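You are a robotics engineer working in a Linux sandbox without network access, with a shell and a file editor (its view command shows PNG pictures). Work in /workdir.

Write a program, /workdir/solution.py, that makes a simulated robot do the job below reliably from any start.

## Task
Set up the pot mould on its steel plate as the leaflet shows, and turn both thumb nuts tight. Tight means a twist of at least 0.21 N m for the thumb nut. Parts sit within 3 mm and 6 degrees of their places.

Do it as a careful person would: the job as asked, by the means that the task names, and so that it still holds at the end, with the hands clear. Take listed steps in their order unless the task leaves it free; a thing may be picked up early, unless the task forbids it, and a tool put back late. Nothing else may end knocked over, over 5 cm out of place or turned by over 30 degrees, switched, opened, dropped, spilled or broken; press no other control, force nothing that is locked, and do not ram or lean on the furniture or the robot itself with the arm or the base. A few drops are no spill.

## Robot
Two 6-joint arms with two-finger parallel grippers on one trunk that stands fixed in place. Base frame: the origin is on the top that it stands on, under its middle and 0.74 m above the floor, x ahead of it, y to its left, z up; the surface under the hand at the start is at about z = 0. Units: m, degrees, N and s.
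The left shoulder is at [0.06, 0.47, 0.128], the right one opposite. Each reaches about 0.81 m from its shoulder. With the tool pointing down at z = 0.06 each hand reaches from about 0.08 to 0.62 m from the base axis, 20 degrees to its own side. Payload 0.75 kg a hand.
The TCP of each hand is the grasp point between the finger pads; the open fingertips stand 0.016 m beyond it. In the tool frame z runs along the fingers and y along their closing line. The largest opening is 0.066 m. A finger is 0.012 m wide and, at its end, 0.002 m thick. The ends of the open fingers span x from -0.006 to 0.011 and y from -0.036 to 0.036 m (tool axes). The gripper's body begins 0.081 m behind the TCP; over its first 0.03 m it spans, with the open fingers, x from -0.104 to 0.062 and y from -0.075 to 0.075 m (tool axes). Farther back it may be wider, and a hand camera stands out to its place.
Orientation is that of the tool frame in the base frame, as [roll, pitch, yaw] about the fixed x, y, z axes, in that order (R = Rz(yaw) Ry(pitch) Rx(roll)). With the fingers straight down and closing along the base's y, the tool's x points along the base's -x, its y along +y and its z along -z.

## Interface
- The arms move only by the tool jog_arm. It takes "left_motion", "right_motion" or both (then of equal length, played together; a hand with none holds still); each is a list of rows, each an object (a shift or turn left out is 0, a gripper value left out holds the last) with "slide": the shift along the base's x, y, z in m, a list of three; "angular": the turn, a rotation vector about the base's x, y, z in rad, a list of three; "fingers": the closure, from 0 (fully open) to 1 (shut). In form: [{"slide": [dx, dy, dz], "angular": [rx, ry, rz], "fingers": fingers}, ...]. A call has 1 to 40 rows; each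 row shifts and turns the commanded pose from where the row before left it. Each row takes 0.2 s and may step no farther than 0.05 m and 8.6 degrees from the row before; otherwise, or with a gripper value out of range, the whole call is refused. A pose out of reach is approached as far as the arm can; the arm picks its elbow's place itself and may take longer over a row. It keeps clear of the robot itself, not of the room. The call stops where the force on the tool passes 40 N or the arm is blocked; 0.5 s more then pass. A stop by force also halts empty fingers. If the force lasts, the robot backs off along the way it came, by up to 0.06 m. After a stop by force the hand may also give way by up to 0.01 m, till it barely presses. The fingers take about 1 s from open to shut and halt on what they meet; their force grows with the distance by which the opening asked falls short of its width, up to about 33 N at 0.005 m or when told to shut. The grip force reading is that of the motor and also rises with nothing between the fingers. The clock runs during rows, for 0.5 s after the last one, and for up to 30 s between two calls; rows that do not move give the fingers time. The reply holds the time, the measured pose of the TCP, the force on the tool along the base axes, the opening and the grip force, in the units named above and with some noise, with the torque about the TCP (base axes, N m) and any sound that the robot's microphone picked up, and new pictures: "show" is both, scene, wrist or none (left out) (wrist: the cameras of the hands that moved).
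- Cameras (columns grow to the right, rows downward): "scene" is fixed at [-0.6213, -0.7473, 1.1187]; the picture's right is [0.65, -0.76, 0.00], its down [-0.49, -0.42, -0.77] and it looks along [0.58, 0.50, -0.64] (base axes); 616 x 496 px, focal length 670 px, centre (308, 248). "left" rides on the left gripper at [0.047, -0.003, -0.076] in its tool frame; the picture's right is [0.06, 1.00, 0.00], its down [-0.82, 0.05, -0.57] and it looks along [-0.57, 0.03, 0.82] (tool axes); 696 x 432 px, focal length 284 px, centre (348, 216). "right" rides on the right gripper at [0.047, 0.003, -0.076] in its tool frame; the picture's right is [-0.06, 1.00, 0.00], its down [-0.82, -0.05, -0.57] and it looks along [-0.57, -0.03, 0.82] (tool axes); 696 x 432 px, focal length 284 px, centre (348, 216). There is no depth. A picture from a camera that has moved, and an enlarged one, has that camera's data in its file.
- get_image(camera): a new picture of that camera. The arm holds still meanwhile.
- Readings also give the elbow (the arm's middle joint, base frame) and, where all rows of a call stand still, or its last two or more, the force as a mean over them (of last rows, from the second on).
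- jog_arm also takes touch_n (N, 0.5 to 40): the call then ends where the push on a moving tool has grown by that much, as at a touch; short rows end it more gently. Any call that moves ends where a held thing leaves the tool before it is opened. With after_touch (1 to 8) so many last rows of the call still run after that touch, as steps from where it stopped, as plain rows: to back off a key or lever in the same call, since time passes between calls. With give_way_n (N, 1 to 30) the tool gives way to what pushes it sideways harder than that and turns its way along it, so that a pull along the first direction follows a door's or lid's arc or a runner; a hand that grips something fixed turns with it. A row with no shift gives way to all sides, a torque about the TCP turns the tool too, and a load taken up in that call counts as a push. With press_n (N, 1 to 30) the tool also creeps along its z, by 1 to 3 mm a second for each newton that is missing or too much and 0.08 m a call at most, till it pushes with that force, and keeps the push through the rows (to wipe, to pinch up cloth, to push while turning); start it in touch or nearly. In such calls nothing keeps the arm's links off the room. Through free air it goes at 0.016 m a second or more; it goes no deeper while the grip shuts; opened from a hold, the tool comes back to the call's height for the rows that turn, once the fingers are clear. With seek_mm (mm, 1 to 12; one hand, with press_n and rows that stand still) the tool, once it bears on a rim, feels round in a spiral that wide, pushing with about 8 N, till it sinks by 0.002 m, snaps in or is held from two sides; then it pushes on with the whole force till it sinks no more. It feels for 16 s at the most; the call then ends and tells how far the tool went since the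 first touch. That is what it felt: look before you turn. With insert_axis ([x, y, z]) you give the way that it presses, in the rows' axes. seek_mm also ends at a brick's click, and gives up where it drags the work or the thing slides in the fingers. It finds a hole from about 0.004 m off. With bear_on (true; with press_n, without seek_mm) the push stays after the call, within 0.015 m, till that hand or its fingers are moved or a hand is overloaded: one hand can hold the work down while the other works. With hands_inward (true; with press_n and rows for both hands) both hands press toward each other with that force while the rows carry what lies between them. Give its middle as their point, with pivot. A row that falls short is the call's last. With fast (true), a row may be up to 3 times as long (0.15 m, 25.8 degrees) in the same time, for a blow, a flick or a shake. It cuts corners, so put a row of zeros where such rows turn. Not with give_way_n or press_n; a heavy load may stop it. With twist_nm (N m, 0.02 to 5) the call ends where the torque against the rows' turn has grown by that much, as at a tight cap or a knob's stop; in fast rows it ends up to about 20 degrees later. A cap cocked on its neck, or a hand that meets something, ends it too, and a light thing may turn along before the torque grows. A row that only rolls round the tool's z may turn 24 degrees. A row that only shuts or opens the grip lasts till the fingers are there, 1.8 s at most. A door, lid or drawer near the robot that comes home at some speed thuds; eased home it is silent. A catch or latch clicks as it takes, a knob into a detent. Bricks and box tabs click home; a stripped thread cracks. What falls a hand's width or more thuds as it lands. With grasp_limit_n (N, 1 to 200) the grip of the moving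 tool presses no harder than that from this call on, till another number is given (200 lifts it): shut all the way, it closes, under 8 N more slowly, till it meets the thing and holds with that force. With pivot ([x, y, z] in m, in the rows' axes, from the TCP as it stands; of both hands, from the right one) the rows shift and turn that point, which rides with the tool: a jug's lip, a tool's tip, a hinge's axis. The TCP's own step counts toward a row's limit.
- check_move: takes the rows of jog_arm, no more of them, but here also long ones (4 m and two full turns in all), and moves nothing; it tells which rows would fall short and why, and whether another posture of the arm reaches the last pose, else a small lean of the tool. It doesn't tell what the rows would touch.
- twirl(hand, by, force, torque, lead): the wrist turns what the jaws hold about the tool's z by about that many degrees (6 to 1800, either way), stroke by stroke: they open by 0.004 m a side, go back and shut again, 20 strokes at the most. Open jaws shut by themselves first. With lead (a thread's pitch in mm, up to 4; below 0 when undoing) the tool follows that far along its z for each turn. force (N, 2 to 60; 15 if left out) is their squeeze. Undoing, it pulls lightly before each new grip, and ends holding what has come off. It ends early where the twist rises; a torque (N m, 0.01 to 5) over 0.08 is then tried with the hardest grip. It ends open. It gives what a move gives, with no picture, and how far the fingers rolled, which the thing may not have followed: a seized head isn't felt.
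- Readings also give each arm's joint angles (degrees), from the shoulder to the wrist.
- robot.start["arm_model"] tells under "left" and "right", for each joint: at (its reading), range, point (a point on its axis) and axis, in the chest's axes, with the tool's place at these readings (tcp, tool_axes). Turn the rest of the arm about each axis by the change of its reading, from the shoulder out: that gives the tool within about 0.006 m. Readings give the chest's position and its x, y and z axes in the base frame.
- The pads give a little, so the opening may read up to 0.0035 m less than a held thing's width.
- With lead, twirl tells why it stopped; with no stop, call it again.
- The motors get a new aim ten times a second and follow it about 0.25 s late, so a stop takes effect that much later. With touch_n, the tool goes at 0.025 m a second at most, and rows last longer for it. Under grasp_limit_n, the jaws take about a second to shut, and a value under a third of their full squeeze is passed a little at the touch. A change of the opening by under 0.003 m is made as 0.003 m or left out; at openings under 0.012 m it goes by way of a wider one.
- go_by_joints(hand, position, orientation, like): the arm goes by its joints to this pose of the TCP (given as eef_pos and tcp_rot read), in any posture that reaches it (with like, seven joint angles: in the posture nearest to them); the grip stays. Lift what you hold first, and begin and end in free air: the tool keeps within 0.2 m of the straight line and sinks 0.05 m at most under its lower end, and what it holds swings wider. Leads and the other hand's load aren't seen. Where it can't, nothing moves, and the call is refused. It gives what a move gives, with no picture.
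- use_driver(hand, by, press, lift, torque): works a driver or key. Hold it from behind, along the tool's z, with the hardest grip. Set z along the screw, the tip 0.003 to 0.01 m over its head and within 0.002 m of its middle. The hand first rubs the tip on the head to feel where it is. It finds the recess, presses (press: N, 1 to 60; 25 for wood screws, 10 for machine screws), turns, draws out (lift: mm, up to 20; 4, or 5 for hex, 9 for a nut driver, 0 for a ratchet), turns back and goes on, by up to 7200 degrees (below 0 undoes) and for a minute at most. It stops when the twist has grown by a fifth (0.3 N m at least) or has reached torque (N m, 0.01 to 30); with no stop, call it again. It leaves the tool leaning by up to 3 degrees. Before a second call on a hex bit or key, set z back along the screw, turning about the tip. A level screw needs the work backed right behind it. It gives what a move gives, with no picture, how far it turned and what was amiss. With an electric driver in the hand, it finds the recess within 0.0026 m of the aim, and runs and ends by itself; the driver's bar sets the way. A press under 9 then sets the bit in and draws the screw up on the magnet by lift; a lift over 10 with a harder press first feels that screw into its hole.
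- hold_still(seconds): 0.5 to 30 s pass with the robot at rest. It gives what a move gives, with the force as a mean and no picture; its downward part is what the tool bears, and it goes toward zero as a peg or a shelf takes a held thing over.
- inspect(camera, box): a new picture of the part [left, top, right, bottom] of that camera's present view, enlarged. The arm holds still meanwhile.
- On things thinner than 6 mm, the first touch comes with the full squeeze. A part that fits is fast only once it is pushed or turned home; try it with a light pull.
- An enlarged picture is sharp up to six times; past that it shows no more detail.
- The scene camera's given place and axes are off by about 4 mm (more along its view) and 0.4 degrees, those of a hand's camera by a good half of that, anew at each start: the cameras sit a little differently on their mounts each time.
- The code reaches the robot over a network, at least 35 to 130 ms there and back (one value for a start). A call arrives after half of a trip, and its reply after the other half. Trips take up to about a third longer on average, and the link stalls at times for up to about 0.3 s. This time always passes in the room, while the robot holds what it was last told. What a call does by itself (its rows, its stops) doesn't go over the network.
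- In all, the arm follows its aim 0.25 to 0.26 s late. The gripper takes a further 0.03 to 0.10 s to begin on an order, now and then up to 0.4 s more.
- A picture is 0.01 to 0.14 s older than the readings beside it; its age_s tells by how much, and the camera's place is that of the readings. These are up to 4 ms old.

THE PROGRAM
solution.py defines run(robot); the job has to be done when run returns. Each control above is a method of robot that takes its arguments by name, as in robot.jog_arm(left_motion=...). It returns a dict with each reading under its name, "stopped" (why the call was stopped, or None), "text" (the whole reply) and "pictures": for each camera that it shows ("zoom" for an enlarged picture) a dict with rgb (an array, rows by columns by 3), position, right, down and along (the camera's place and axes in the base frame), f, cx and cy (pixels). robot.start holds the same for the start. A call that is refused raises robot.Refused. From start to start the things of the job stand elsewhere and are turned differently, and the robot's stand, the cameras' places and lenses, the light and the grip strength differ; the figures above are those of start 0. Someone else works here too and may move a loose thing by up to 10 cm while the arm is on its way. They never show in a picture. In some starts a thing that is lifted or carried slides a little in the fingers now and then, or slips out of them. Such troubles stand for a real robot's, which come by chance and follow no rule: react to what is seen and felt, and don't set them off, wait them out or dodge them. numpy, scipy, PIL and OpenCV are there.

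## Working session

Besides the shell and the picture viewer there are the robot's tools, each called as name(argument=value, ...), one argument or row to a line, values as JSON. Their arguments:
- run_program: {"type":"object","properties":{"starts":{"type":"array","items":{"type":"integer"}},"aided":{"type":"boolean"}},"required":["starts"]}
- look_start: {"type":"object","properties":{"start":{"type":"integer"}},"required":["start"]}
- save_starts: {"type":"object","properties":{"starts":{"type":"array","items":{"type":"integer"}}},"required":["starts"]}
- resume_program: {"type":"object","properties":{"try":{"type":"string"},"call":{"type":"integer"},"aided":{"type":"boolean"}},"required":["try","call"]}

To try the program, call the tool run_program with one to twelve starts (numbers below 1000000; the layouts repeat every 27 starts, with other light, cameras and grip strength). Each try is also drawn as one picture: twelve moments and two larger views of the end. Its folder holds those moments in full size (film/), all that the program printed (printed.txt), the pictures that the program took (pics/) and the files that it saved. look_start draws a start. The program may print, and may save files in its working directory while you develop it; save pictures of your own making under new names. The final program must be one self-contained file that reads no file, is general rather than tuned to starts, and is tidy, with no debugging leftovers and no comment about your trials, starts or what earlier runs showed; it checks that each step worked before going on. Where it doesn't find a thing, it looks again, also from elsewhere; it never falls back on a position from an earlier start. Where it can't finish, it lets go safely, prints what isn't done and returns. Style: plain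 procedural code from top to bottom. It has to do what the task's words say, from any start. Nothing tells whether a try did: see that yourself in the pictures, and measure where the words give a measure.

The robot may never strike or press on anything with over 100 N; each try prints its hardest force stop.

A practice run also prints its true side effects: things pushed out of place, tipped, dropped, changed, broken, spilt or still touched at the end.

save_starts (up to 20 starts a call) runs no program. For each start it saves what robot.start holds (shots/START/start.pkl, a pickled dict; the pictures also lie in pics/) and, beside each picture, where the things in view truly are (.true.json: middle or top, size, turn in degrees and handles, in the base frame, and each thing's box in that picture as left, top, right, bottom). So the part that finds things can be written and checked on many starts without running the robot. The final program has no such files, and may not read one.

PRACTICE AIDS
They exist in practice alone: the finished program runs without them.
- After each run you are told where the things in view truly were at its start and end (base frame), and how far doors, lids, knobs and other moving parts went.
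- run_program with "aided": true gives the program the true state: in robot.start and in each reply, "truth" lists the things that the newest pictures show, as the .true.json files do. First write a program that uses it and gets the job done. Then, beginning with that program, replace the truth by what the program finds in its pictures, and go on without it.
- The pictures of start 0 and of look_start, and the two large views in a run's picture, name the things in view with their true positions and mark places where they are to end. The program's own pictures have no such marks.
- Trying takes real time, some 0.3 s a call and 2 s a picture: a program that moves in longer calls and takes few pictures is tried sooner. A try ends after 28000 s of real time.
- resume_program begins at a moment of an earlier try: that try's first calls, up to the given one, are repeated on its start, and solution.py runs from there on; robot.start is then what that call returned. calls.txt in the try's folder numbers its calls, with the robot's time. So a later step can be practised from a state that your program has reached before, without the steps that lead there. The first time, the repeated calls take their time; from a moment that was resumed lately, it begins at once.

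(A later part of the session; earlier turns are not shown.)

```bash
cd /workdir && cat src/see.py src/survey.py
```

```text
# ---------------------------------------------------------------- looking and measuring

ERROR_SPREAD = np.r_[np.radians([0.7, 0.7, 0.7, 3, 3, 3]), spread(1, 0.3)]
HAND_SPREAD = spread(1.2, 0.3)
UPRIGHT_SPREAD = spread((0.5, 0.5, 0.003), (0.003, 0.003, 0.3))
# The share of its outline that each kind has to show at a close look.
GOOD_MATCH = {"core": 0.8, "long wall": 0.58, "end wall": 0.53, "collar": 0.72, "bar": 0.82, "pin": 0.65, "nut": 0.72}


def ranged(reach, step):
    return np.arange(-round(reach / step), round(reach / step) + 1) * step


def all_bodies():
    return standing() + [body for arm in ARMS.values() for body in arm_bodies(arm)]


def middle_of(thing):
    return carry(world(thing), thing["shape"]["middle"])


def corners_of(*things):
    return np.concatenate([carry(world(thing), thing["shape"]["corners"]) for thing in things])


def snap(name, points=None):
    """A new view by this camera, enlarged round the points where that is worth it."""
    lens = CELL["lenses"][name]
    size = lens["size"]
    pixels = np.array([(0, 0), size]) if points is None else np.clip(project(lens, points)[0], 0, size)
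    half = size * max(((np.ptp(pixels, axis=0) + 24) / size).max(), 1 / 5) / 2
    if half[0] > 0.42 * size[0]:
        picture = CELL["robot"].get_image(camera=name)["pictures"][name]
    else:
        middle = np.clip((pixels.min(0) + pixels.max(0)) / 2, half, size - half)
        box = [int(edge) for edge in np.r_[middle - half, middle + half]]
        picture = CELL["robot"].inspect(camera=name, box=box)["pictures"]["zoom"]
    return make_view(picture, lens["camera"])


def snapshot(view, anchor=None):
    """A copy of the view, with its camera and the robot in it fixed as they are now, or tied to the anchor."""
    frame = pose() if anchor is None else inv(world(anchor))
    robot = [node(frame @ world(body), body["shape"], anchor) for arm in ARMS.values() for body in arm_bodies(arm)]
    camera = node(frame @ world(view["camera"]), None, anchor)
    return dict(view, camera=camera, robot=robot + [CELL["fixtures"]], fields={})


def fit_mount(arm, views):
    """Find where the camera really sits from the fingers' edges in its views."""
    fingers, shifts = list(arm["fingers"].values()), ranged(6, 1)
    arm["camera"]["T"] = arm["given mount"]
    hand = arm["hand"]["T"]
    grid = pose_grid(pose(), np.zeros(3), shifts, shifts, shifts, [0], [0], [0])
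    scores = sum(edge_scores(view, finger, [], hand @ grid @ finger["T"], 2)[0] for finger in fingers for view in views)
    arm["camera"]["T"] = inv(grid[scores.argmax()]) @ arm["given mount"]
    result = fit(views, fingers, [], [(arm["camera"], arm["given mount"], spread(2.5, 0.02))], [1, 0.6, 0.4])
    log("mount", arm["side"], fmt(gap(arm["given mount"], arm["camera"]["T"])), result[1].round(2))  #DEV


def sight_plate(arm, view, doubt):
    """Find the hand's pose from the plate in its view, if it is off by up to doubt degrees, and keep the sighting.

    Gives the view, tied to the plate, in a list that is empty if the plate wasn't seen."""
    hand, plate, bodies, views = arm["hand"], CELL["plate"], all_bodies(), []
    angles = ranged(doubt, 0.7)
    grid = pose_grid(pose(), world(arm["camera"])[:3, 3], [0], [0], [0], angles, angles, ranged(doubt, 1.5))
    scores = edge_scores(view, plate, bodies, grid @ plate["T"], 3, 200)[0]
    hand["T"] = inv(grid[scores.argmax()]) @ hand["T"]
    covariance, share, count = fit([view], [plate], bodies, [(hand, hand["T"], spread(15, 3))], [8, 5, 3, 2, 1.5])
    log("sight", arm["side"], np.degrees(arm["read"]).round(), fmt(gap(true_pose(arm["side"], arm["read"], arm["errors"]), hand["T"])), share.round(2), count)  #DEV
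    keep(view, [plate], "sight")  #DEV
    if share[0] > 0.55 and count[0] > 120:
        weights = np.linalg.cholesky(np.linalg.inv(4 * covariance + np.diag(spread(0.3, 0.06) ** 2))).T
        CELL["sightings"].append((arm["side"], arm["read"], inv(plate["T"]) @ hand["T"], weights))
        views.append(snapshot(view, plate))
        solve_errors()
    update_arm(arm)
    return views


def solve_errors():
    """Find the joints' errors and the plate's place that best explain all sightings."""
    sigma, first = np.r_[ERROR_SPREAD, ERROR_SPREAD, 0.02, 0.02, 0.05], CELL["plate"]["T"]

    def unpack(z):
        x = z * sigma
        return {"left": x[:12], "right": x[12:24]}, nudged(first, np.array([x[24], x[25], 0, 0, 0, x[26]]))

    def misfit(z):
        errors, plate = unpack(z)
        misses = np.array([weights @ gap(plate @ seen, true_pose(side, read, errors[side]))
                           for side, read, seen, weights in CELL["sightings"]])
        return np.r_[z, (misses / (1 + (misses ** 2).sum(1, keepdims=True) / 60) ** 0.25).ravel()]

    result = least_squares(misfit, np.r_[np.r_[ARMS["left"]["errors"], ARMS["right"]["errors"]] / sigma[:24], 0, 0, 0],
                           method="lm", ftol=1e-4)
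    errors, CELL["plate"]["T"] = unpack(result.x)
    CELL["misfit"] = np.linalg.norm(result.fun[27:].reshape(-1, 6), axis=1).round(1)  #DEV
    for side, arm in ARMS.items():
        arm["errors"] = errors[side]
        update_arm(arm)


def sightings_by(arm):
    return sum(sighting[0] == arm["side"] for sighting in CELL["sightings"])


def calibrate(arm):
    """Learn the arm's errors by looking at the plate from several sides. Gives the views."""
    shots, views = [], []
    for distance, dip, swing, roll in ((0.27, 70, 25, 55), (0.27, 70, -25, -55), (0.33, 38, 35, -25), (0.33, 38, -35, 25),
                                       (0.24, 88, 0, 0), (0.3, 55, 0, 0), (0.26, 50, 0, 85), (0.26, 50, 0, -85),
                                       (0.35, 60, 15, 30), (0.35, 60, -15, -30)):
        if len(views) >= 5:
            break
        points = carry(CELL["plate"]["T"], [(-0.04, 0, 0.02), (0.04, 0, 0.02)])
        q = viewpoint(arm, points, distance, dip, outward(arm, points.mean(0)) + swing,
                      standing() + arm_bodies(other_arm(arm)), roll)
        if q is not None and travel(arm, q):
            shots.append(snap(arm["side"]))
            if len(shots) == 2:
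                fit_mount(arm, shots)
            views += sight_plate(arm, shots[-1], 9 if sightings_by(arm) < 2 else 4)
    if len(views) < 3:
        raise Failed(f"the {arm['side']} hand's camera doesn't show the plate clearly")
    return views


def search_near(views, thing, shifts, turns, bodies, lengthwise=None, blur=2):
    """Put the thing at the likeliest of the poses round its own, level with it."""
    T = world(thing)
    frame = flat(*middle_of(thing)[:2], yaw_of(T))
    shifts_along = shifts if lengthwise is None else lengthwise
    grid = frame @ pose_grid(pose(), np.zeros(3), shifts_along, shifts, [0], [0], [0], turns) @ inv(frame) @ T
    best = grid[sum(edge_scores(view, thing, bodies, grid, blur, 150)[0] for view in views).argmax()]
    thing["T"] = thing["T"] @ inv(T) @ best


def resting_spread(T):
    """Six standard deviations, in its own axes, for a thing that rests in about this pose."""
    upward = T[2, :3] ** 2
    return spread(np.sqrt(25 - 24.9 * upward), np.sqrt(0.04 + 16 * upward))


def look_at_part(arm, part):
    """Measure a loose part from the hand above it. Tells whether it is there.

    A long part is also tried farther along its own line. A later guess counts only if it fits clearly better."""
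    hand, before, bodies, radius = arm["hand"], part["T"], all_bodies(), part["shape"]["radius"]
    views = [snap(arm["side"], corners_of(part) + 0.02 * np.sign(corners_of(part) - middle_of(part)))]
    shifts = (0, -0.04, 0.04, -0.08, 0.08) if radius > 0.05 and lean_of(before) < 2 else (0,)
    read, best = hand["T"], None
    for shift, guess in itertools.product(shifts, look_alikes(part) if lean_of(before) < 2 else [before]):
        hand["T"], part["T"] = read, guess @ pose((shift, 0, 0))
        search_near(views, part, ranged(12, 1), ranged(6, 1.5), bodies, ranged(12 + 120 * radius, 1.5))
        free = [(part, part["T"], resting_spread(part["T"])), (hand, read, HAND_SPREAD)]
        _, (share,), (count,) = fit(views, [part], bodies, free, [2, 1.2, 0.8])
        log("    guess", shift, fmt(gap(before, part["T"])), round(share, 2), count)  #DEV
        if best is None or (share > best[0] + 0.04 and share * count > 0.8 * best[0] * best[1]):
            best = share, count, part["T"], hand["T"]
    share, count, part["T"], hand["T"] = best
    log("  look", part["kind"], fmt(gap(before, part["T"])), "hand", fmt(gap(read, hand["T"])), round(share, 2), count)  #DEV
    keep(views[0], [part], "look")  #DEV
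    doubts = len(failed_grips(part, before)) + part["fell"]
    seen = count > 30 and share > max(GOOD_MATCH[part["kind"]] - 0.08 * doubts, 0.5)
    if seen:
        keep_trim(arm)
    update_arm(arm)
    return seen


def restore(free):
    for n, T, _ in free:
        n["T"] = T


def poses_of(nodes):
    return [(n, n["T"], None) for n in nodes]


def mould_match(result):
    """The matched share of the plate, or that of the parts on it if it is greater."""
    _, share, count = result
    return max(share[0], share[1:] @ count[1:] / (count[1:].sum() + 50))


def sight_mould(views, mould, bodies, hands):
    """Find the hands' poses from the mould in their views, and the mould's if it has been shifted."""
    plate = mould[0]
    match = mould_match(fit(views, mould, bodies, hands, [3, 2]))
    if match > 0.62:
        return
    unshifted = poses_of([plate] + [hand for hand, _, _ in hands])
    restore(hands)
    search_near(views, plate, ranged(36, 3), ranged(12, 1.5), bodies, ranged(99, 3), 4)
    free = hands + [(plate, plate["T"], spread((4, 4, 0.003), (0.003, 0.003, 2)))]
    shifted = mould_match(fit(views, mould, bodies, free, [4, 3, 2]))
    log("  PLATE", fmt(gap(unshifted[0][1], plate["T"])), round(match, 2), round(shifted, 2))  #DEV
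    if shifted < max(match + 0.08, 0.45):
        restore(unshifted)
        if match < 0.35:
            restore(hands)
            plate["doubted"] = True
            raise Failed("the plate isn't in its place")


def look_at_work(arm, part, *trials):
    """Measure the part and the hand against the mould, with both hands' cameras. Tells whether the part is there.

    A trial holds poses to try for the part, in the frame that it hangs on, and six standard deviations.
    A later trial counts only if it fits clearly better."""
    watcher, plate, bodies = other_arm(arm), CELL["plate"], all_bodies()
    mould = [plate] + [thing for thing in THINGS if thing["parent"] is plate and thing is not part]
    mould *= int(np.linalg.norm((middle_of(part) - middle_of(plate))[:2]) < 0.125 and not plate["doubted"])
    views = [snap(arm["side"]), snap(watcher["side"], corners_of(part, *mould[:1]))]
    if part["shape"]["radius"] < 0.04:
        around = middle_of(part) + 0.035 * np.r_[np.eye(3), -np.eye(3)]
        views += [snap(arm["side"], around), snap(watcher["side"], around)]
    free = [(a["hand"], a["hand"]["T"], HAND_SPREAD) for a in (arm, watcher)]
    if mould:
        sight_mould(views[:2], mould, bodies, free)
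    walls = [thing for thing in mould if thing["kind"] == "long wall" and not thing["doubted"]]
    free += [(wall, wall["T"], UPRIGHT_SPREAD) for wall in walls if "wall" in part["kind"]]
    start, results = poses_of([part] + [n for n, _, _ in free]), []
    for poses, doubt in trials:
        restore(start)
        frame = world(part) @ inv(part["T"])
        part["T"] = poses[sum(edge_scores(view, part, bodies, frame @ poses, 2, 120)[0] for view in views).argmax()]
        _, share, count = fit(views, [part] + mould, bodies, free + [(part, part["T"], doubt)], [2, 1.2, 0.8])
        results.append((share[0] - 0.05 * len(results), share, count, poses_of(n for n, _, _ in start)))
    _, share, count, poses = max(results, key=lambda result: result[0])
    restore(poses)
    log("  work", part["kind"], fmt(gap(start[0][1], part["T"])), "hand", fmt(gap(free[0][1], arm["hand"]["T"])), np.round([r[1][0] for r in results], 2), share[1:].round(2), count, [fmt(gap(T, n["T"])) for n, T, _ in free[2:]])  #DEV
    for view in views: keep(view, [part] + mould, "work")  #DEV
    for a in (arm, watcher):
        keep_trim(a)
    for wall, matched, shown in zip(mould, share[1:], count[1:]):
        free_standing = part["kind"] in ("long wall", "end wall", "collar") and any(wall is other for other in walls)
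        if free_standing and shown > 150 and matched < (0.32 if arm["held"] else 0.4):
            wall["doubted"] = wall["fell"] = True
            raise Failed("a long wall has fallen over")
    return share[0] > 0.45 and count[0] > 30
# ---------------------------------------------------------------- getting to know the table

KINDS = ("plate", "leaflet", "collar", "core", "end wall", "end wall", "bar", "holder", "long wall", "long wall",
         "pin", "pin", "nut", "nut")
TABLE = np.array([(x, y, z) for x in (-0.15, 0.65) for y in (-0.45, 0.55) for z in (0, 0.1)])
OVER_ALL, OVER_PARTS = 0.28, 0.12
LOOKOUTS = ((45, 90), (45, -90), (45, 0), (10, 0), (85, 0), (80, 90), (15, -90), (105, -60), (60, 45))


def first_look():
    """Find the plate and the leaflet with the hands high over everything. Gives the views."""
    plate, leaflet = THINGS[:2]
    views = []
    for arm in ARMS.values():
        drawn_in = np.where([0, 1, 1, 0, 1, 0], raised(arm, 0), arm["q"])
        move(arm, eased(arm["q"], drawn_in))
    for inward in (40, 65, 15, 85):
        arrived = [arm for arm in ARMS.values() if travel(arm, raised(arm, inward))]
        scene, shots = snapshot(snap("scene", TABLE)), [snap(arm["side"]) for arm in arrived]
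        for arm, shot in zip(arrived, shots):
            fit_mount(arm, [shot])
        for view in [scene] + [snapshot(shot) for shot in shots]:
            if CELL["sightings"] or find(plate, [view], roughly=view is not scene):
                views += [view for arm, shot in zip(arrived, shots) for view in sight_plate(arm, shot, 9)]
            if CELL["sightings"]:
                break
        views.append(scene)
        if CELL["sightings"] and find_leaflet(leaflet, views):
            CELL["back limit"], CELL["floor"] = corners_of(leaflet)[:, 0].max(), OVER_PARTS
            return views
    raise Failed("the plate and the leaflet can't be made out")


def align_scene():
    """Find how the scene camera really stands from the plate and the leaflet in its view."""
    plate, leaflet, camera = *THINGS[:2], CELL["lenses"]["scene"]["camera"]
    view, given, place = snap("scene", corners_of(plate, leaflet)), camera["T"], leaflet["T"]
    angles, bodies = ranged(1.2, 0.15), all_bodies()[1:]
    grid = pose_grid(pose(), given[:3, 3], [0], [0], [0], angles, angles, angles[::2])
    camera["T"] = inv(grid[edge_scores(view, plate, bodies, grid @ plate["T"], 2, 150)[0].argmax()]) @ given
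    free = [(camera, given, spread(6, 0.5)), (leaflet, place, spread((4, 4, 0.1), (0.05, 0.05, 1)))]
    _, share, count = fit([view], [plate, leaflet], bodies, free, [8, 5, 3, 2])
    log("scene", fmt(gap(given, camera["T"])), share.round(2), count)  #DEV
    keep(view, [plate, leaflet], "scene")  #DEV
    if share[0] < 0.65 or count[0] < 100:
        camera["T"], leaflet["T"] = given, place


def look_round(inward, roll):
    """Views of the table by both hands, from high up."""
    arrived = [arm for arm in ARMS.values() if travel(arm, raised(arm, inward, roll=roll), FULL_OPENING)]
    return [snapshot(snap(arm["side"])) for arm in arrived]


def come_to_rest(part):
    """Make a fallen part's pose exact where it lies level, or on the table, and take the handiest of those that look the same."""
    T, shape = part["T"], part["shape"]
    if part["kind"] in ("collar", "bar") and T[2, 2] < 0:
        T = T @ half_turn(shape, "x")
    if part["kind"] == "pin":
        T = T @ spin("z", np.degrees(np.arctan2(-T[2, 1], -T[2, 0])))
    upward = max((rest[2, :3] for rest in resting_turns()), key=lambda way: way @ T[2, :3])
    tilt, middle = np.cross(T[:3, :3] @ upward, (0, 0, 1)), carry(T, shape["middle"])
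    if np.linalg.norm(tilt) < 0.0012 / shape["radius"] + 0.015:
        T = pose(middle, turn(tilt)) @ pose(-middle) @ T
    part["T"] = on_table(T[None].copy(), shape)[0] if carry(T, shape["corners"])[:, 2].min() < 0.005 else T


def look_closely(part):
    """Find out from nearby, and from several sides, how a fallen part lies. Its place is forgotten if it isn't there."""
    wide, close = [], []
    points = corners_of(part) + 0.012 * np.sign(corners_of(part) - middle_of(part))
    for arm in ARMS.values():
        for dip, swing in ((42, 35), (55, -35)):
            q = viewpoint(arm, points, 0.17 + part["shape"]["radius"], dip, outward(arm, middle_of(part)) + swing,
                          standing() + arm_bodies(other_arm(arm)))
            if q is not None and travel(arm, q, FULL_OPENING):
                wide.append(snapshot(snap(arm["side"])))
                close.append(snapshot(snap(arm["side"], points)))
        make_way(arm, arm_bodies(other_arm(arm)))
    dump(part, wide, close)  #DEV
    if len(wide) < 2 or find(part, wide):
        results = []
        for part["T"] in look_alikes(part)[:1 if part["kind"] == "pin" else None] * bool(close):
            results.append((*fit_thing(close, part, 4, HAND_SPREAD), part["T"]))
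            log("    close", fmt(gap(pose(), part["T"])), np.round(results[-1][:2], 3))  #DEV
        part["T"] = max(results, key=lambda result: result[0], default=[part["T"]])[-1]
        come_to_rest(part)
        log("CLOSE", part["kind"], fmt(gap(pose(), part["T"])), part["T"][2, :3].round(2), spy(part, True))  #DEV
        for view in close: keep(view, [part], "close")  #DEV


def survey():
    """Find the things whose places aren't known, from as many lookouts as it takes, and from three at least if they are many."""
    CELL["floor"], views, plate = OVER_PARTS, [], CELL["plate"]
    lost = [thing for thing in THINGS if thing["T"] is None]
    least = 3 if len(lost) > 8 else 1
    for count, (inward, roll) in enumerate(LOOKOUTS, 1):
        views += look_round(inward, roll)
        if count == 1 and least > 1:
            align_scene()
        if count % 3 == 1:
            views.append(snapshot(snap("scene", TABLE)))
        for thing in lost:
            thing["fell"] |= thing["T"] is None and thing["kind"] in GRIPS and count > least + 3
            if thing["T"] is None and count >= least + thing["fell"] and find(thing, views):
                log("SURVEY", count, thing["kind"], fmt(gap(pose(), thing["T"])))  #DEV
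                if thing is plate and plate["T"][:3, 0] @ CELL["plate axis"] < 0:
                    plate["T"] = plate["T"] @ spin("z", 180)
        if all(thing["T"] is not None for thing in lost):
            break
    else:
        raise Failed("not found: " + ", ".join(thing["kind"] for thing in lost if thing["T"] is None))
    CELL["floor"] = 0.0
    for thing in lost:
        if thing["fell"]:
            look_closely(thing)


def all_in_place(arm):
    """Whether the loose things in the hand's view still stand where they did. The places of others are forgotten."""
    view, shifts = snapshot(snap(arm["side"])), ranged(16, 4)
    for thing in standing(*THINGS[:2])[1:]:
        if thing["parent"] is None:
            poses = pose_grid(thing["T"], np.zeros(3), shifts, shifts, [0], [0], [0], [0])
            scores, areas = colour_scores([view], [colour_map(view, thing, True)], thing["shape"], poses)
            if areas.min() > 0 and (scores / areas).max() < -0.55:
                log("MOVED", thing["kind"], (scores / areas).max(), areas.mean() * 1e4)  #DEV
                keep(view, [thing], "moved")  #DEV
                thing["T"] = None
    return all(thing["T"] is not None for thing in THINGS)
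```

run_program(
  starts=[2,6,7,8,9,10,11,14],
  aided=true,
)

```text
start 2: the program ran to its end; ended at 2633 s after 1320 calls; force stops 0; side effects: none; picture: runs/037_start2/film.png
truly, at the start (base frame, m): mould plate middle [0.301, -0.048, 0.051], turned -12.0 degrees; mould core middle [0.016, -0.145, 0.023], turned -101.0 degrees; long wall middle [0.128, 0.236, 0.031], turned -86.0 degrees; end wall middle [0.25, 0.327, 0.031], turned -113.0 degrees; long wall middle [0.188, 0.285, 0.031], turned -94.0 degrees; end wall middle [0.307, 0.17, 0.031], turned -65.0 degrees; collar middle [0.342, -0.278, 0.006], turned 0.0 degrees; clamp bar middle [0.094, 0.001, 0.007], turned -91.0 degrees; drain pin middle [0.282, 0.449, 0.03], turned 83.0 degrees; drain pin middle [0.076, 0.258, 0.03], turned -101.0 degrees; thumb nut middle [0.152, 0.103, 0.009], turned -162.0 degrees; thumb nut middle [-0.048, 0.211, 0.009], turned 172.0 degrees; leaflet middle [0.467, 0.372, 0.133], turned -94.0 degrees; pin holder middle [0.318, 0.355, 0.011], turned -90.0 degrees
truly, at the end (base frame, m): mould plate middle [0.301, -0.048, 0.051], turned -12.0 degrees; mould core middle [0.3, -0.048, 0.033], turned 168.0 degrees; long wall middle [0.29, -0.095, 0.041], turned -12.0 degrees; end wall middle [0.236, -0.034, 0.041], turned -102.0 degrees; long wall middle [0.311, -0.001, 0.041], turned 168.0 degrees; end wall middle [0.365, -0.062, 0.041], turned -102.0 degrees; collar middle [0.301, -0.048, 0.046], turned -13.0 degrees; clamp bar middle [0.3, -0.049, 0.079], turned 168.0 degrees; drain pin middle [0.325, -0.054, 0.074], turned -12.0 degrees; drain pin middle [0.275, -0.043, 0.074], turned -162.0 degrees; thumb nut middle [0.211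, 0.11, 0.009], turned -165.0 degrees; thumb nut middle [-0.049, 0.171, 0.009], turned -179.0 degrees; leaflet middle [0.467, 0.372, 0.133], turned -94.0 degrees; pin holder middle [0.318, 0.356, 0.011], turned -90.0 degrees
Stopped: no hand can bring the nut to its seat
Not done: seat the nut, seat the nut, tighten the nut, tighten the nut

start 6: the program ran to its end; ended at 2697 s after 1225 calls; force stops 0; side effects: none; picture: runs/037_start6/film.png
truly, at the start (base frame, m): mould plate middle [0.327, -0.029, 0.051], turned -92.0 degrees; mould core middle [0.522, -0.107, 0.023], turned 130.0 degrees; long wall middle [0.129, 0.272, 0.031], turned -6.0 degrees; end wall middle [0.318, 0.278, 0.031], turned -81.0 degrees; long wall middle [0.143, 0.158, 0.031], turned -125.0 degrees; end wall middle [0.311, 0.165, 0.031], turned -97.0 degrees; collar middle [0.41, -0.305, 0.006], turned 133.0 degrees; clamp bar middle [0.201, -0.061, 0.007], turned -95.0 degrees; drain pin middle [0.417, 0.206, 0.03], turned 148.0 degrees; drain pin middle [0.353, 0.171, 0.03], turned 81.0 degrees; thumb nut middle [0.265, 0.386, 0.009], turned 5.0 degrees; thumb nut middle [0.419, 0.154, 0.009], turned 64.0 degrees; pin holder middle [0.418, 0.305, 0.011], turned -90.0 degrees; leaflet middle [0.591, 0.244, 0.133], turned -91.0 degrees
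truly, at the end (base frame, m): mould plate middle [0.327, -0.029, 0.051], turned -92.0 degrees; mould core middle [0.327, -0.029, 0.033], turned 88.0 degrees; long wall middle [0.375, -0.03, 0.041], turned 88.0 degrees; end wall middle [0.119, -0.149, 0.031], turned -135.0 degrees; long wall middle [0.239, -0.027, 0.02], turned 92.0 degrees; end wall middle [0.093, 0.036, 0.031], turned -44.0 degrees; collar middle [0.41, -0.305, 0.006], turned 133.0 degrees; clamp bar middle [0.201, -0.061, 0.007], turned -95.0 degrees; drain pin middle [0.442, 0.224, 0.008], turned 130.0 degrees; drain pin middle [0.353, 0.171, 0.03], turned 81.0 degrees; thumb nut middle [0.265, 0.386, 0.009], turned 5.0 degrees; thumb nut middle [0.42, 0.155, 0.009], turned 79.0 degrees; pin holder middle [0.418, 0.305, 0.011], turned -90.0 degrees; leaflet middle [0.591, 0.244, 0.133], turned -91.0 degrees
Stopped: no hand can bring the long wall to its seat
Not done: seat the collar, seat the end wall, seat the end wall, seat the bar, seat the long wall, seat the pin, seat the pin, seat the nut, seat the nut, tighten the nut, tighten the nut

start 7: the program ran to its end; ended at 3187 s after 1385 calls; force stops 0; side effects: none; picture: runs/037_start7/film.png
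truly, at the start (base frame, m): mould plate middle [0.326, -0.064, 0.051], turned -83.0 degrees; mould core middle [0.21, -0.37, 0.023], turned 111.0 degrees; long wall middle [0.133, 0.242, 0.031], turned -76.0 degrees; end wall middle [0.324, 0.332, 0.031], turned -92.0 degrees; long wall middle [0.269, 0.238, 0.031], turned 73.0 degrees; end wall middle [0.337, 0.195, 0.031], turned -79.0 degrees; collar middle [0.48, -0.358, 0.006], turned -121.0 degrees; clamp bar middle [0.151, -0.1, 0.007], turned 86.0 degrees; drain pin middle [0.365, 0.395, 0.03], turned 125.0 degrees; drain pin middle [0.396, 0.124, 0.03], turned -21.0 degrees; thumb nut middle [0.466, -0.052, 0.009], turned 98.0 degrees; thumb nut middle [0.262, 0.124, 0.009], turned -79.0 degrees; pin holder middle [0.418, 0.305, 0.011], turned -90.0 degrees; leaflet middle [0.597, 0.236, 0.133], turned -90.0 degrees
truly, at the end (base frame, m): mould plate middle [0.326, -0.064, 0.051], turned -83.0 degrees; mould core middle [0.327, -0.064, 0.033], turned 97.0 degrees; long wall middle [0.374, -0.058, 0.041], turned 97.0 degrees; end wall middle [0.334, -0.129, 0.041], turned 7.0 degrees; long wall middle [0.278, -0.069, 0.041], turned -83.0 degrees; end wall middle [0.318, 0.002, 0.041], turned -174.0 degrees; collar middle [0.326, -0.064, 0.046], turned -83.0 degrees; clamp bar middle [0.232, -0.104, 0.007], turned 96.0 degrees; drain pin middle [0.365, 0.395, 0.03], turned 125.0 degrees; drain pin middle [0.479, 0.22, 0.008], turned -169.0 degrees; thumb nut middle [0.466, -0.052, 0.009], turned 98.0 degrees; thumb nut middle [0.262, 0.124, 0.009], turned -79.0 degrees; pin holder middle [0.418, 0.305, 0.011], turned -90.0 degrees; leaflet middle [0.597, 0.236, 0.133], turned -90.0 degrees
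Stopped: no hand can bring the bar to its seat
Not done: seat the bar, seat the pin, seat the pin, seat the nut, seat the nut, tighten the nut, tighten the nut

start 8: the program crashed; ended at 1415 s after 708 calls; force stops 0; side effects: none; picture: runs/037_start8/film.png
truly, at the start (base frame, m): mould plate middle [0.331, -0.088, 0.051], turned -83.0 degrees; mould core middle [0.154, -0.255, 0.023], turned -47.0 degrees; long wall middle [0.149, 0.228, 0.031], turned 53.0 degrees; end wall middle [0.367, 0.167, 0.031], turned -73.0 degrees; long wall middle [0.269, 0.226, 0.031], turned 84.0 degrees; end wall middle [0.325, 0.131, 0.031], turned -90.0 degrees; collar middle [0.419, -0.357, 0.006], turned -3.0 degrees; clamp bar middle [0.146, -0.02, 0.007], turned -101.0 degrees; drain pin middle [0.357, 0.413, 0.03], turned -37.0 degrees; drain pin middle [0.467, 0.174, 0.03], turned 168.0 degrees; thumb nut middle [0.43, 0.113, 0.009], turned 158.0 degrees; thumb nut middle [0.491, -0.114, 0.009], turned 98.0 degrees; pin holder middle [0.418, 0.305, 0.011], turned -90.0 degrees; leaflet middle [0.594, 0.25, 0.133], turned -90.0 degrees
truly, at the end (base frame, m): 
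Traceback (most recent call last):
  File "solution.py", line 2210, in run
    if RESUME is None: _run(Counting(robot))
                       ~~~~^^^^^^^^^^^^^^^^^
  File "solution.py", line 2160, in run
    assemble()
    ~~~~~~~~^^
  File "solution.py", line 2111, in assemble
    elif not next_step():
             ~~~~~~~~~^^
  File "solution.py", line 2047, in next_step
    move_one(strays[:1], seats_for(due[0]["kind"]) if len(strays) == 1 and strays[0]["kind"] == due[0]["kind"] else [])
    ~~~~~~~~^^^^^^^^^^^^^^^^^^^^^^^^^^^^^^^^^^^^^^^^^^^^^^^^^^^^^^^^^^^^^^^^^^^^^^^^^^^^^^^^^^^^^^^^^^^^^^^^^^^^^^^^^^^
  File "solution.py", line 2029, in move_one
    put(arm, part, plan)
    ~~~^^^^^^^^^^^^^^^^^
  File "solution.py", line 2238, in put
    _put(arm,part,plan)
    ~~~~^^^^^^^^^^^^^^^
  File "solution.py", line 1852, in put
    log("  RESULT", kind, seen, sits_at(part, end), fmt(gap(pose(), inv(end) @ part["T"])), spy(part, True))  #DEV
                                                                                            ~~~^^^^^^^^^^^^
  File "solution.py", line 2189, in spy
    t=min(T,key=lambda t:np.linalg.norm(np.array(t['centre'])-m)+(0 if part['kind'].split()[0] in t['name'] else 1))
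ValueError: min() iterable argument is empty

start 9: the program ran to its end; ended at 2692 s after 1402 calls; force stops 0; side effects: none; picture: runs/037_start9/film.png
truly, at the start (base frame, m): mould plate middle [0.297, 0.0, 0.051], turned -90.0 degrees; mould core middle [0.02, -0.18, 0.023], turned 13.0 degrees; long wall middle [-0.005, 0.171, 0.031], turned 149.0 degrees; end wall middle [0.315, 0.28, 0.031], turned -78.0 degrees; long wall middle [0.214, 0.261, 0.031], turned -69.0 degrees; end wall middle [0.272, 0.224, 0.031], turned -92.0 degrees; collar middle [0.359, -0.27, 0.006], turned 16.0 degrees; clamp bar middle [0.157, 0.048, 0.007], turned 89.0 degrees; drain pin middle [0.365, 0.18, 0.03], turned -49.0 degrees; drain pin middle [0.135, 0.249, 0.03], turned -136.0 degrees; thumb nut middle [0.247, 0.437, 0.009], turned 42.0 degrees; thumb nut middle [0.452, -0.121, 0.009], turned -42.0 degrees; leaflet middle [0.51, 0.311, 0.133], turned -92.0 degrees; pin holder middle [0.368, 0.355, 0.011], turned -90.0 degrees
truly, at the end (base frame, m): mould plate middle [0.298, 0.0, 0.051], turned -90.0 degrees; mould core middle [0.298, 0.0, 0.033], turned -90.0 degrees; long wall middle [0.346, -0.001, 0.041], turned 90.0 degrees; end wall middle [0.298, -0.066, 0.041], turned 0.0 degrees; long wall middle [0.251, 0.0, 0.041], turned -90.0 degrees; end wall middle [0.299, 0.066, 0.041], turned 180.0 degrees; collar middle [0.299, -0.001, 0.046], turned 90.0 degrees; clamp bar middle [0.298, -0.001, 0.079], turned 90.0 degrees; drain pin middle [0.298, 0.025, 0.074], turned -83.0 degrees; drain pin middle [0.298, -0.027, 0.074], turned 0.0 degrees; thumb nut middle [0.298, 0.108, 0.103], turned 90.0 degrees; thumb nut middle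 [0.297, -0.108, 0.103], turned 0.0 degrees; leaflet middle [0.51, 0.311, 0.133], turned -92.0 degrees; pin holder middle [0.368, 0.355, 0.011], turned -90.0 degrees
The mould is set up and both nuts are tight.

start 10: the program crashed; ended at 1603 s after 795 calls; force stops 0; side effects: none; picture: runs/037_start10/film.png
truly, at the start (base frame, m): mould plate middle [0.343, -0.048, 0.051], turned -78.0 degrees; mould core middle [0.125, -0.183, 0.023], turned -1.0 degrees; long wall middle [0.217, 0.275, 0.031], turned -92.0 degrees; end wall middle [0.297, 0.309, 0.031], turned -96.0 degrees; long wall middle [0.124, 0.139, 0.031], turned -4.0 degrees; end wall middle [0.447, 0.16, 0.031], turned -88.0 degrees; collar middle [0.414, -0.339, 0.006], turned 104.0 degrees; clamp bar middle [0.208, -0.05, 0.007], turned -90.0 degrees; drain pin middle [0.355, 0.441, 0.03], turned 163.0 degrees; drain pin middle [0.115, 0.259, 0.03], turned 125.0 degrees; thumb nut middle [0.321, 0.192, 0.009], turned 69.0 degrees; thumb nut middle [0.515, 0.005, 0.009], turned 82.0 degrees; pin holder middle [0.418, 0.305, 0.011], turned -90.0 degrees; leaflet middle [0.594, 0.25, 0.133], turned -90.0 degrees
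truly, at the end (base frame, m): 
Traceback (most recent call last):
  File "solution.py", line 2210, in run
    if RESUME is None: _run(Counting(robot))
                       ~~~~^^^^^^^^^^^^^^^^^
  File "solution.py", line 2160, in run
    assemble()
    ~~~~~~~~^^
  File "solution.py", line 2111, in assemble
    elif not next_step():
             ~~~~~~~~~^^
  File "solution.py", line 2051, in next_step
    move_one(due, seats_for(due[0]["kind"]))
    ~~~~~~~~^^^^^^^^^^^^^^^^^^^^^^^^^^^^^^^^
  File "solution.py", line 2029, in move_one
    put(arm, part, plan)
    ~~~^^^^^^^^^^^^^^^^^
  File "solution.py", line 2238, in put
    _put(arm,part,plan)
    ~~~~^^^^^^^^^^^^^^^
  File "solution.py", line 1852, in put
    log("  RESULT", kind, seen, sits_at(part, end), fmt(gap(pose(), inv(end) @ part["T"])), spy(part, True))  #DEV
                                                                                            ~~~^^^^^^^^^^^^
  File "solution.py", line 2189, in spy
    t=min(T,key=lambda t:np.linalg.norm(np.array(t['centre'])-m)+(0 if part['kind'].split()[0] in t['name'] else 1))
ValueError: min() iterable argument is empty

start 11: the program crashed; ended at 2598 s after 1302 calls; force stops 0; side effects: mould collar was dropped, not set down; mould end was dropped, not set down; mould core was dropped, not set down; picture: runs/037_start11/film.png
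truly, at the start (base frame, m): mould plate middle [0.277, 0.006, 0.051], turned -92.0 degrees; mould core middle [0.021, -0.242, 0.023], turned 112.0 degrees; long wall middle [0.049, 0.252, 0.031], turned 159.0 degrees; end wall middle [0.267, 0.332, 0.031], turned -105.0 degrees; long wall middle [0.193, 0.291, 0.031], turned -87.0 degrees; end wall middle [0.395, 0.103, 0.031], turned -87.0 degrees; collar middle [0.437, -0.304, 0.006], turned -173.0 degrees; clamp bar middle [0.146, -0.018, 0.007], turned -97.0 degrees; drain pin middle [0.264, 0.2, 0.03], turned 138.0 degrees; drain pin middle [0.443, -0.039, 0.03], turned 81.0 degrees; thumb nut middle [0.373, 0.206, 0.009], turned -10.0 degrees; thumb nut middle [0.494, -0.067, 0.009], turned -25.0 degrees; leaflet middle [0.541, 0.234, 0.133], turned -90.0 degrees; pin holder middle [0.368, 0.355, 0.011], turned -90.0 degrees
truly, at the end (base frame, m): 
Traceback (most recent call last):
  File "solution.py", line 2210, in run
    if RESUME is None: _run(Counting(robot))
                       ~~~~^^^^^^^^^^^^^^^^^
  File "solution.py", line 2160, in run
    assemble()
    ~~~~~~~~^^
  File "solution.py", line 2111, in assemble
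    elif not next_step():
             ~~~~~~~~~^^
  File "solution.py", line 2038, in next_step
    survey()
    ~~~~~~^^
  File "solution.py", line 1604, in survey
    look_closely(thing)
    ~~~~~~~~~~~~^^^^^^^
  File "solution.py", line 1576, in look_closely
    log("CLOSE", part["kind"], fmt(gap(pose(), part["T"])), part["T"][2, :3].round(2), spy(part, True))  #DEV
                                                                                       ~~~^^^^^^^^^^^^
  File "solution.py", line 2189, in spy
    t=min(T,key=lambda t:np.linalg.norm(np.array(t['centre'])-m)+(0 if part['kind'].split()[0] in t['name'] else 1))
ValueError: min() iterable argument is empty

start 14: the program crashed; ended at 908 s after 471 calls; force stops 0; side effects: none; picture: runs/037_start14/film.png
truly, at the start (base frame, m): mould plate middle [0.411, -0.045, 0.051], turned -85.0 degrees; mould core middle [0.14, -0.093, 0.023], turned 131.0 degrees; long wall middle [0.084, 0.102, 0.031], turned 12.0 degrees; end wall middle [0.324, 0.241, 0.031], turned -124.0 degrees; long wall middle [0.229, 0.325, 0.031], turned -4.0 degrees; end wall middle [0.398, 0.162, 0.031], turned -124.0 degrees; collar middle [0.582, -0.301, 0.006], turned 98.0 degrees; clamp bar middle [0.283, -0.003, 0.007], turned -87.0 degrees; drain pin middle [0.127, 0.242, 0.03], turned 48.0 degrees; drain pin middle [0.228, 0.379, 0.03], turned -178.0 degrees; thumb nut middle [0.21, 0.43, 0.009], turned -130.0 degrees; thumb nut middle [0.404, 0.385, 0.009], turned 77.0 degrees; pin holder middle [0.468, 0.355, 0.011], turned -90.0 degrees; leaflet middle [0.64, 0.336, 0.133], turned -91.0 degrees
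truly, at the end (base frame, m): 
Traceback (most recent call last):
  File "solution.py", line 2210, in run
    if RESUME is None: _run(Counting(robot))
                       ~~~~^^^^^^^^^^^^^^^^^
  File "solution.py", line 2160, in run
    assemble()
    ~~~~~~~~^^
  File "solution.py", line 2111, in assemble
    elif not next_step():
             ~~~~~~~~~^^
  File "solution.py", line 2051, in next_step
    move_one(due, seats_for(due[0]["kind"]))
    ~~~~~~~~^^^^^^^^^^^^^^^^^^^^^^^^^^^^^^^^
  File "solution.py", line 2029, in move_one
    put(arm, part, plan)
    ~~~^^^^^^^^^^^^^^^^^
  File "solution.py", line 2238, in put
    _put(arm,part,plan)
    ~~~~^^^^^^^^^^^^^^^
  File "solution.py", line 1852, in put
    log("  RESULT", kind, seen, sits_at(part, end), fmt(gap(pose(), inv(end) @ part["T"])), spy(part, True))  #DEV
                                                                                            ~~~^^^^^^^^^^^^
  File "solution.py", line 2189, in spy
    t=min(T,key=lambda t:np.linalg.norm(np.array(t['centre'])-m)+(0 if part['kind'].split()[0] in t['name'] else 1))
ValueError: min() iterable argument is empty
```

```bash
cd /workdir && ls runs/037_start14 | head -5; ls runs/037_start14/pics | tail -8; for s in 2 6 7 8 9 10 11 14; do echo "== $s"; grep -E "SETBACK|DROP|EXP|CLOSE|PLAN|RESULT|changed|MOVED|PLATE|END" runs/037_start$s/log.txt | cut -c1-170 | wc -l; done
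```

```text
calls.txt
ck119.pkl
ck133.pkl
ck136.pkl
ck160.pkl
508_left.json
508_left.png
512_right.json
512_right.png
513_left.json
513_left.png
514_scene.json
514_scene.png
== 2
94
== 6
69
== 7
74
== 8
53
== 9
82
== 10
57
== 11
81
== 14
27
```

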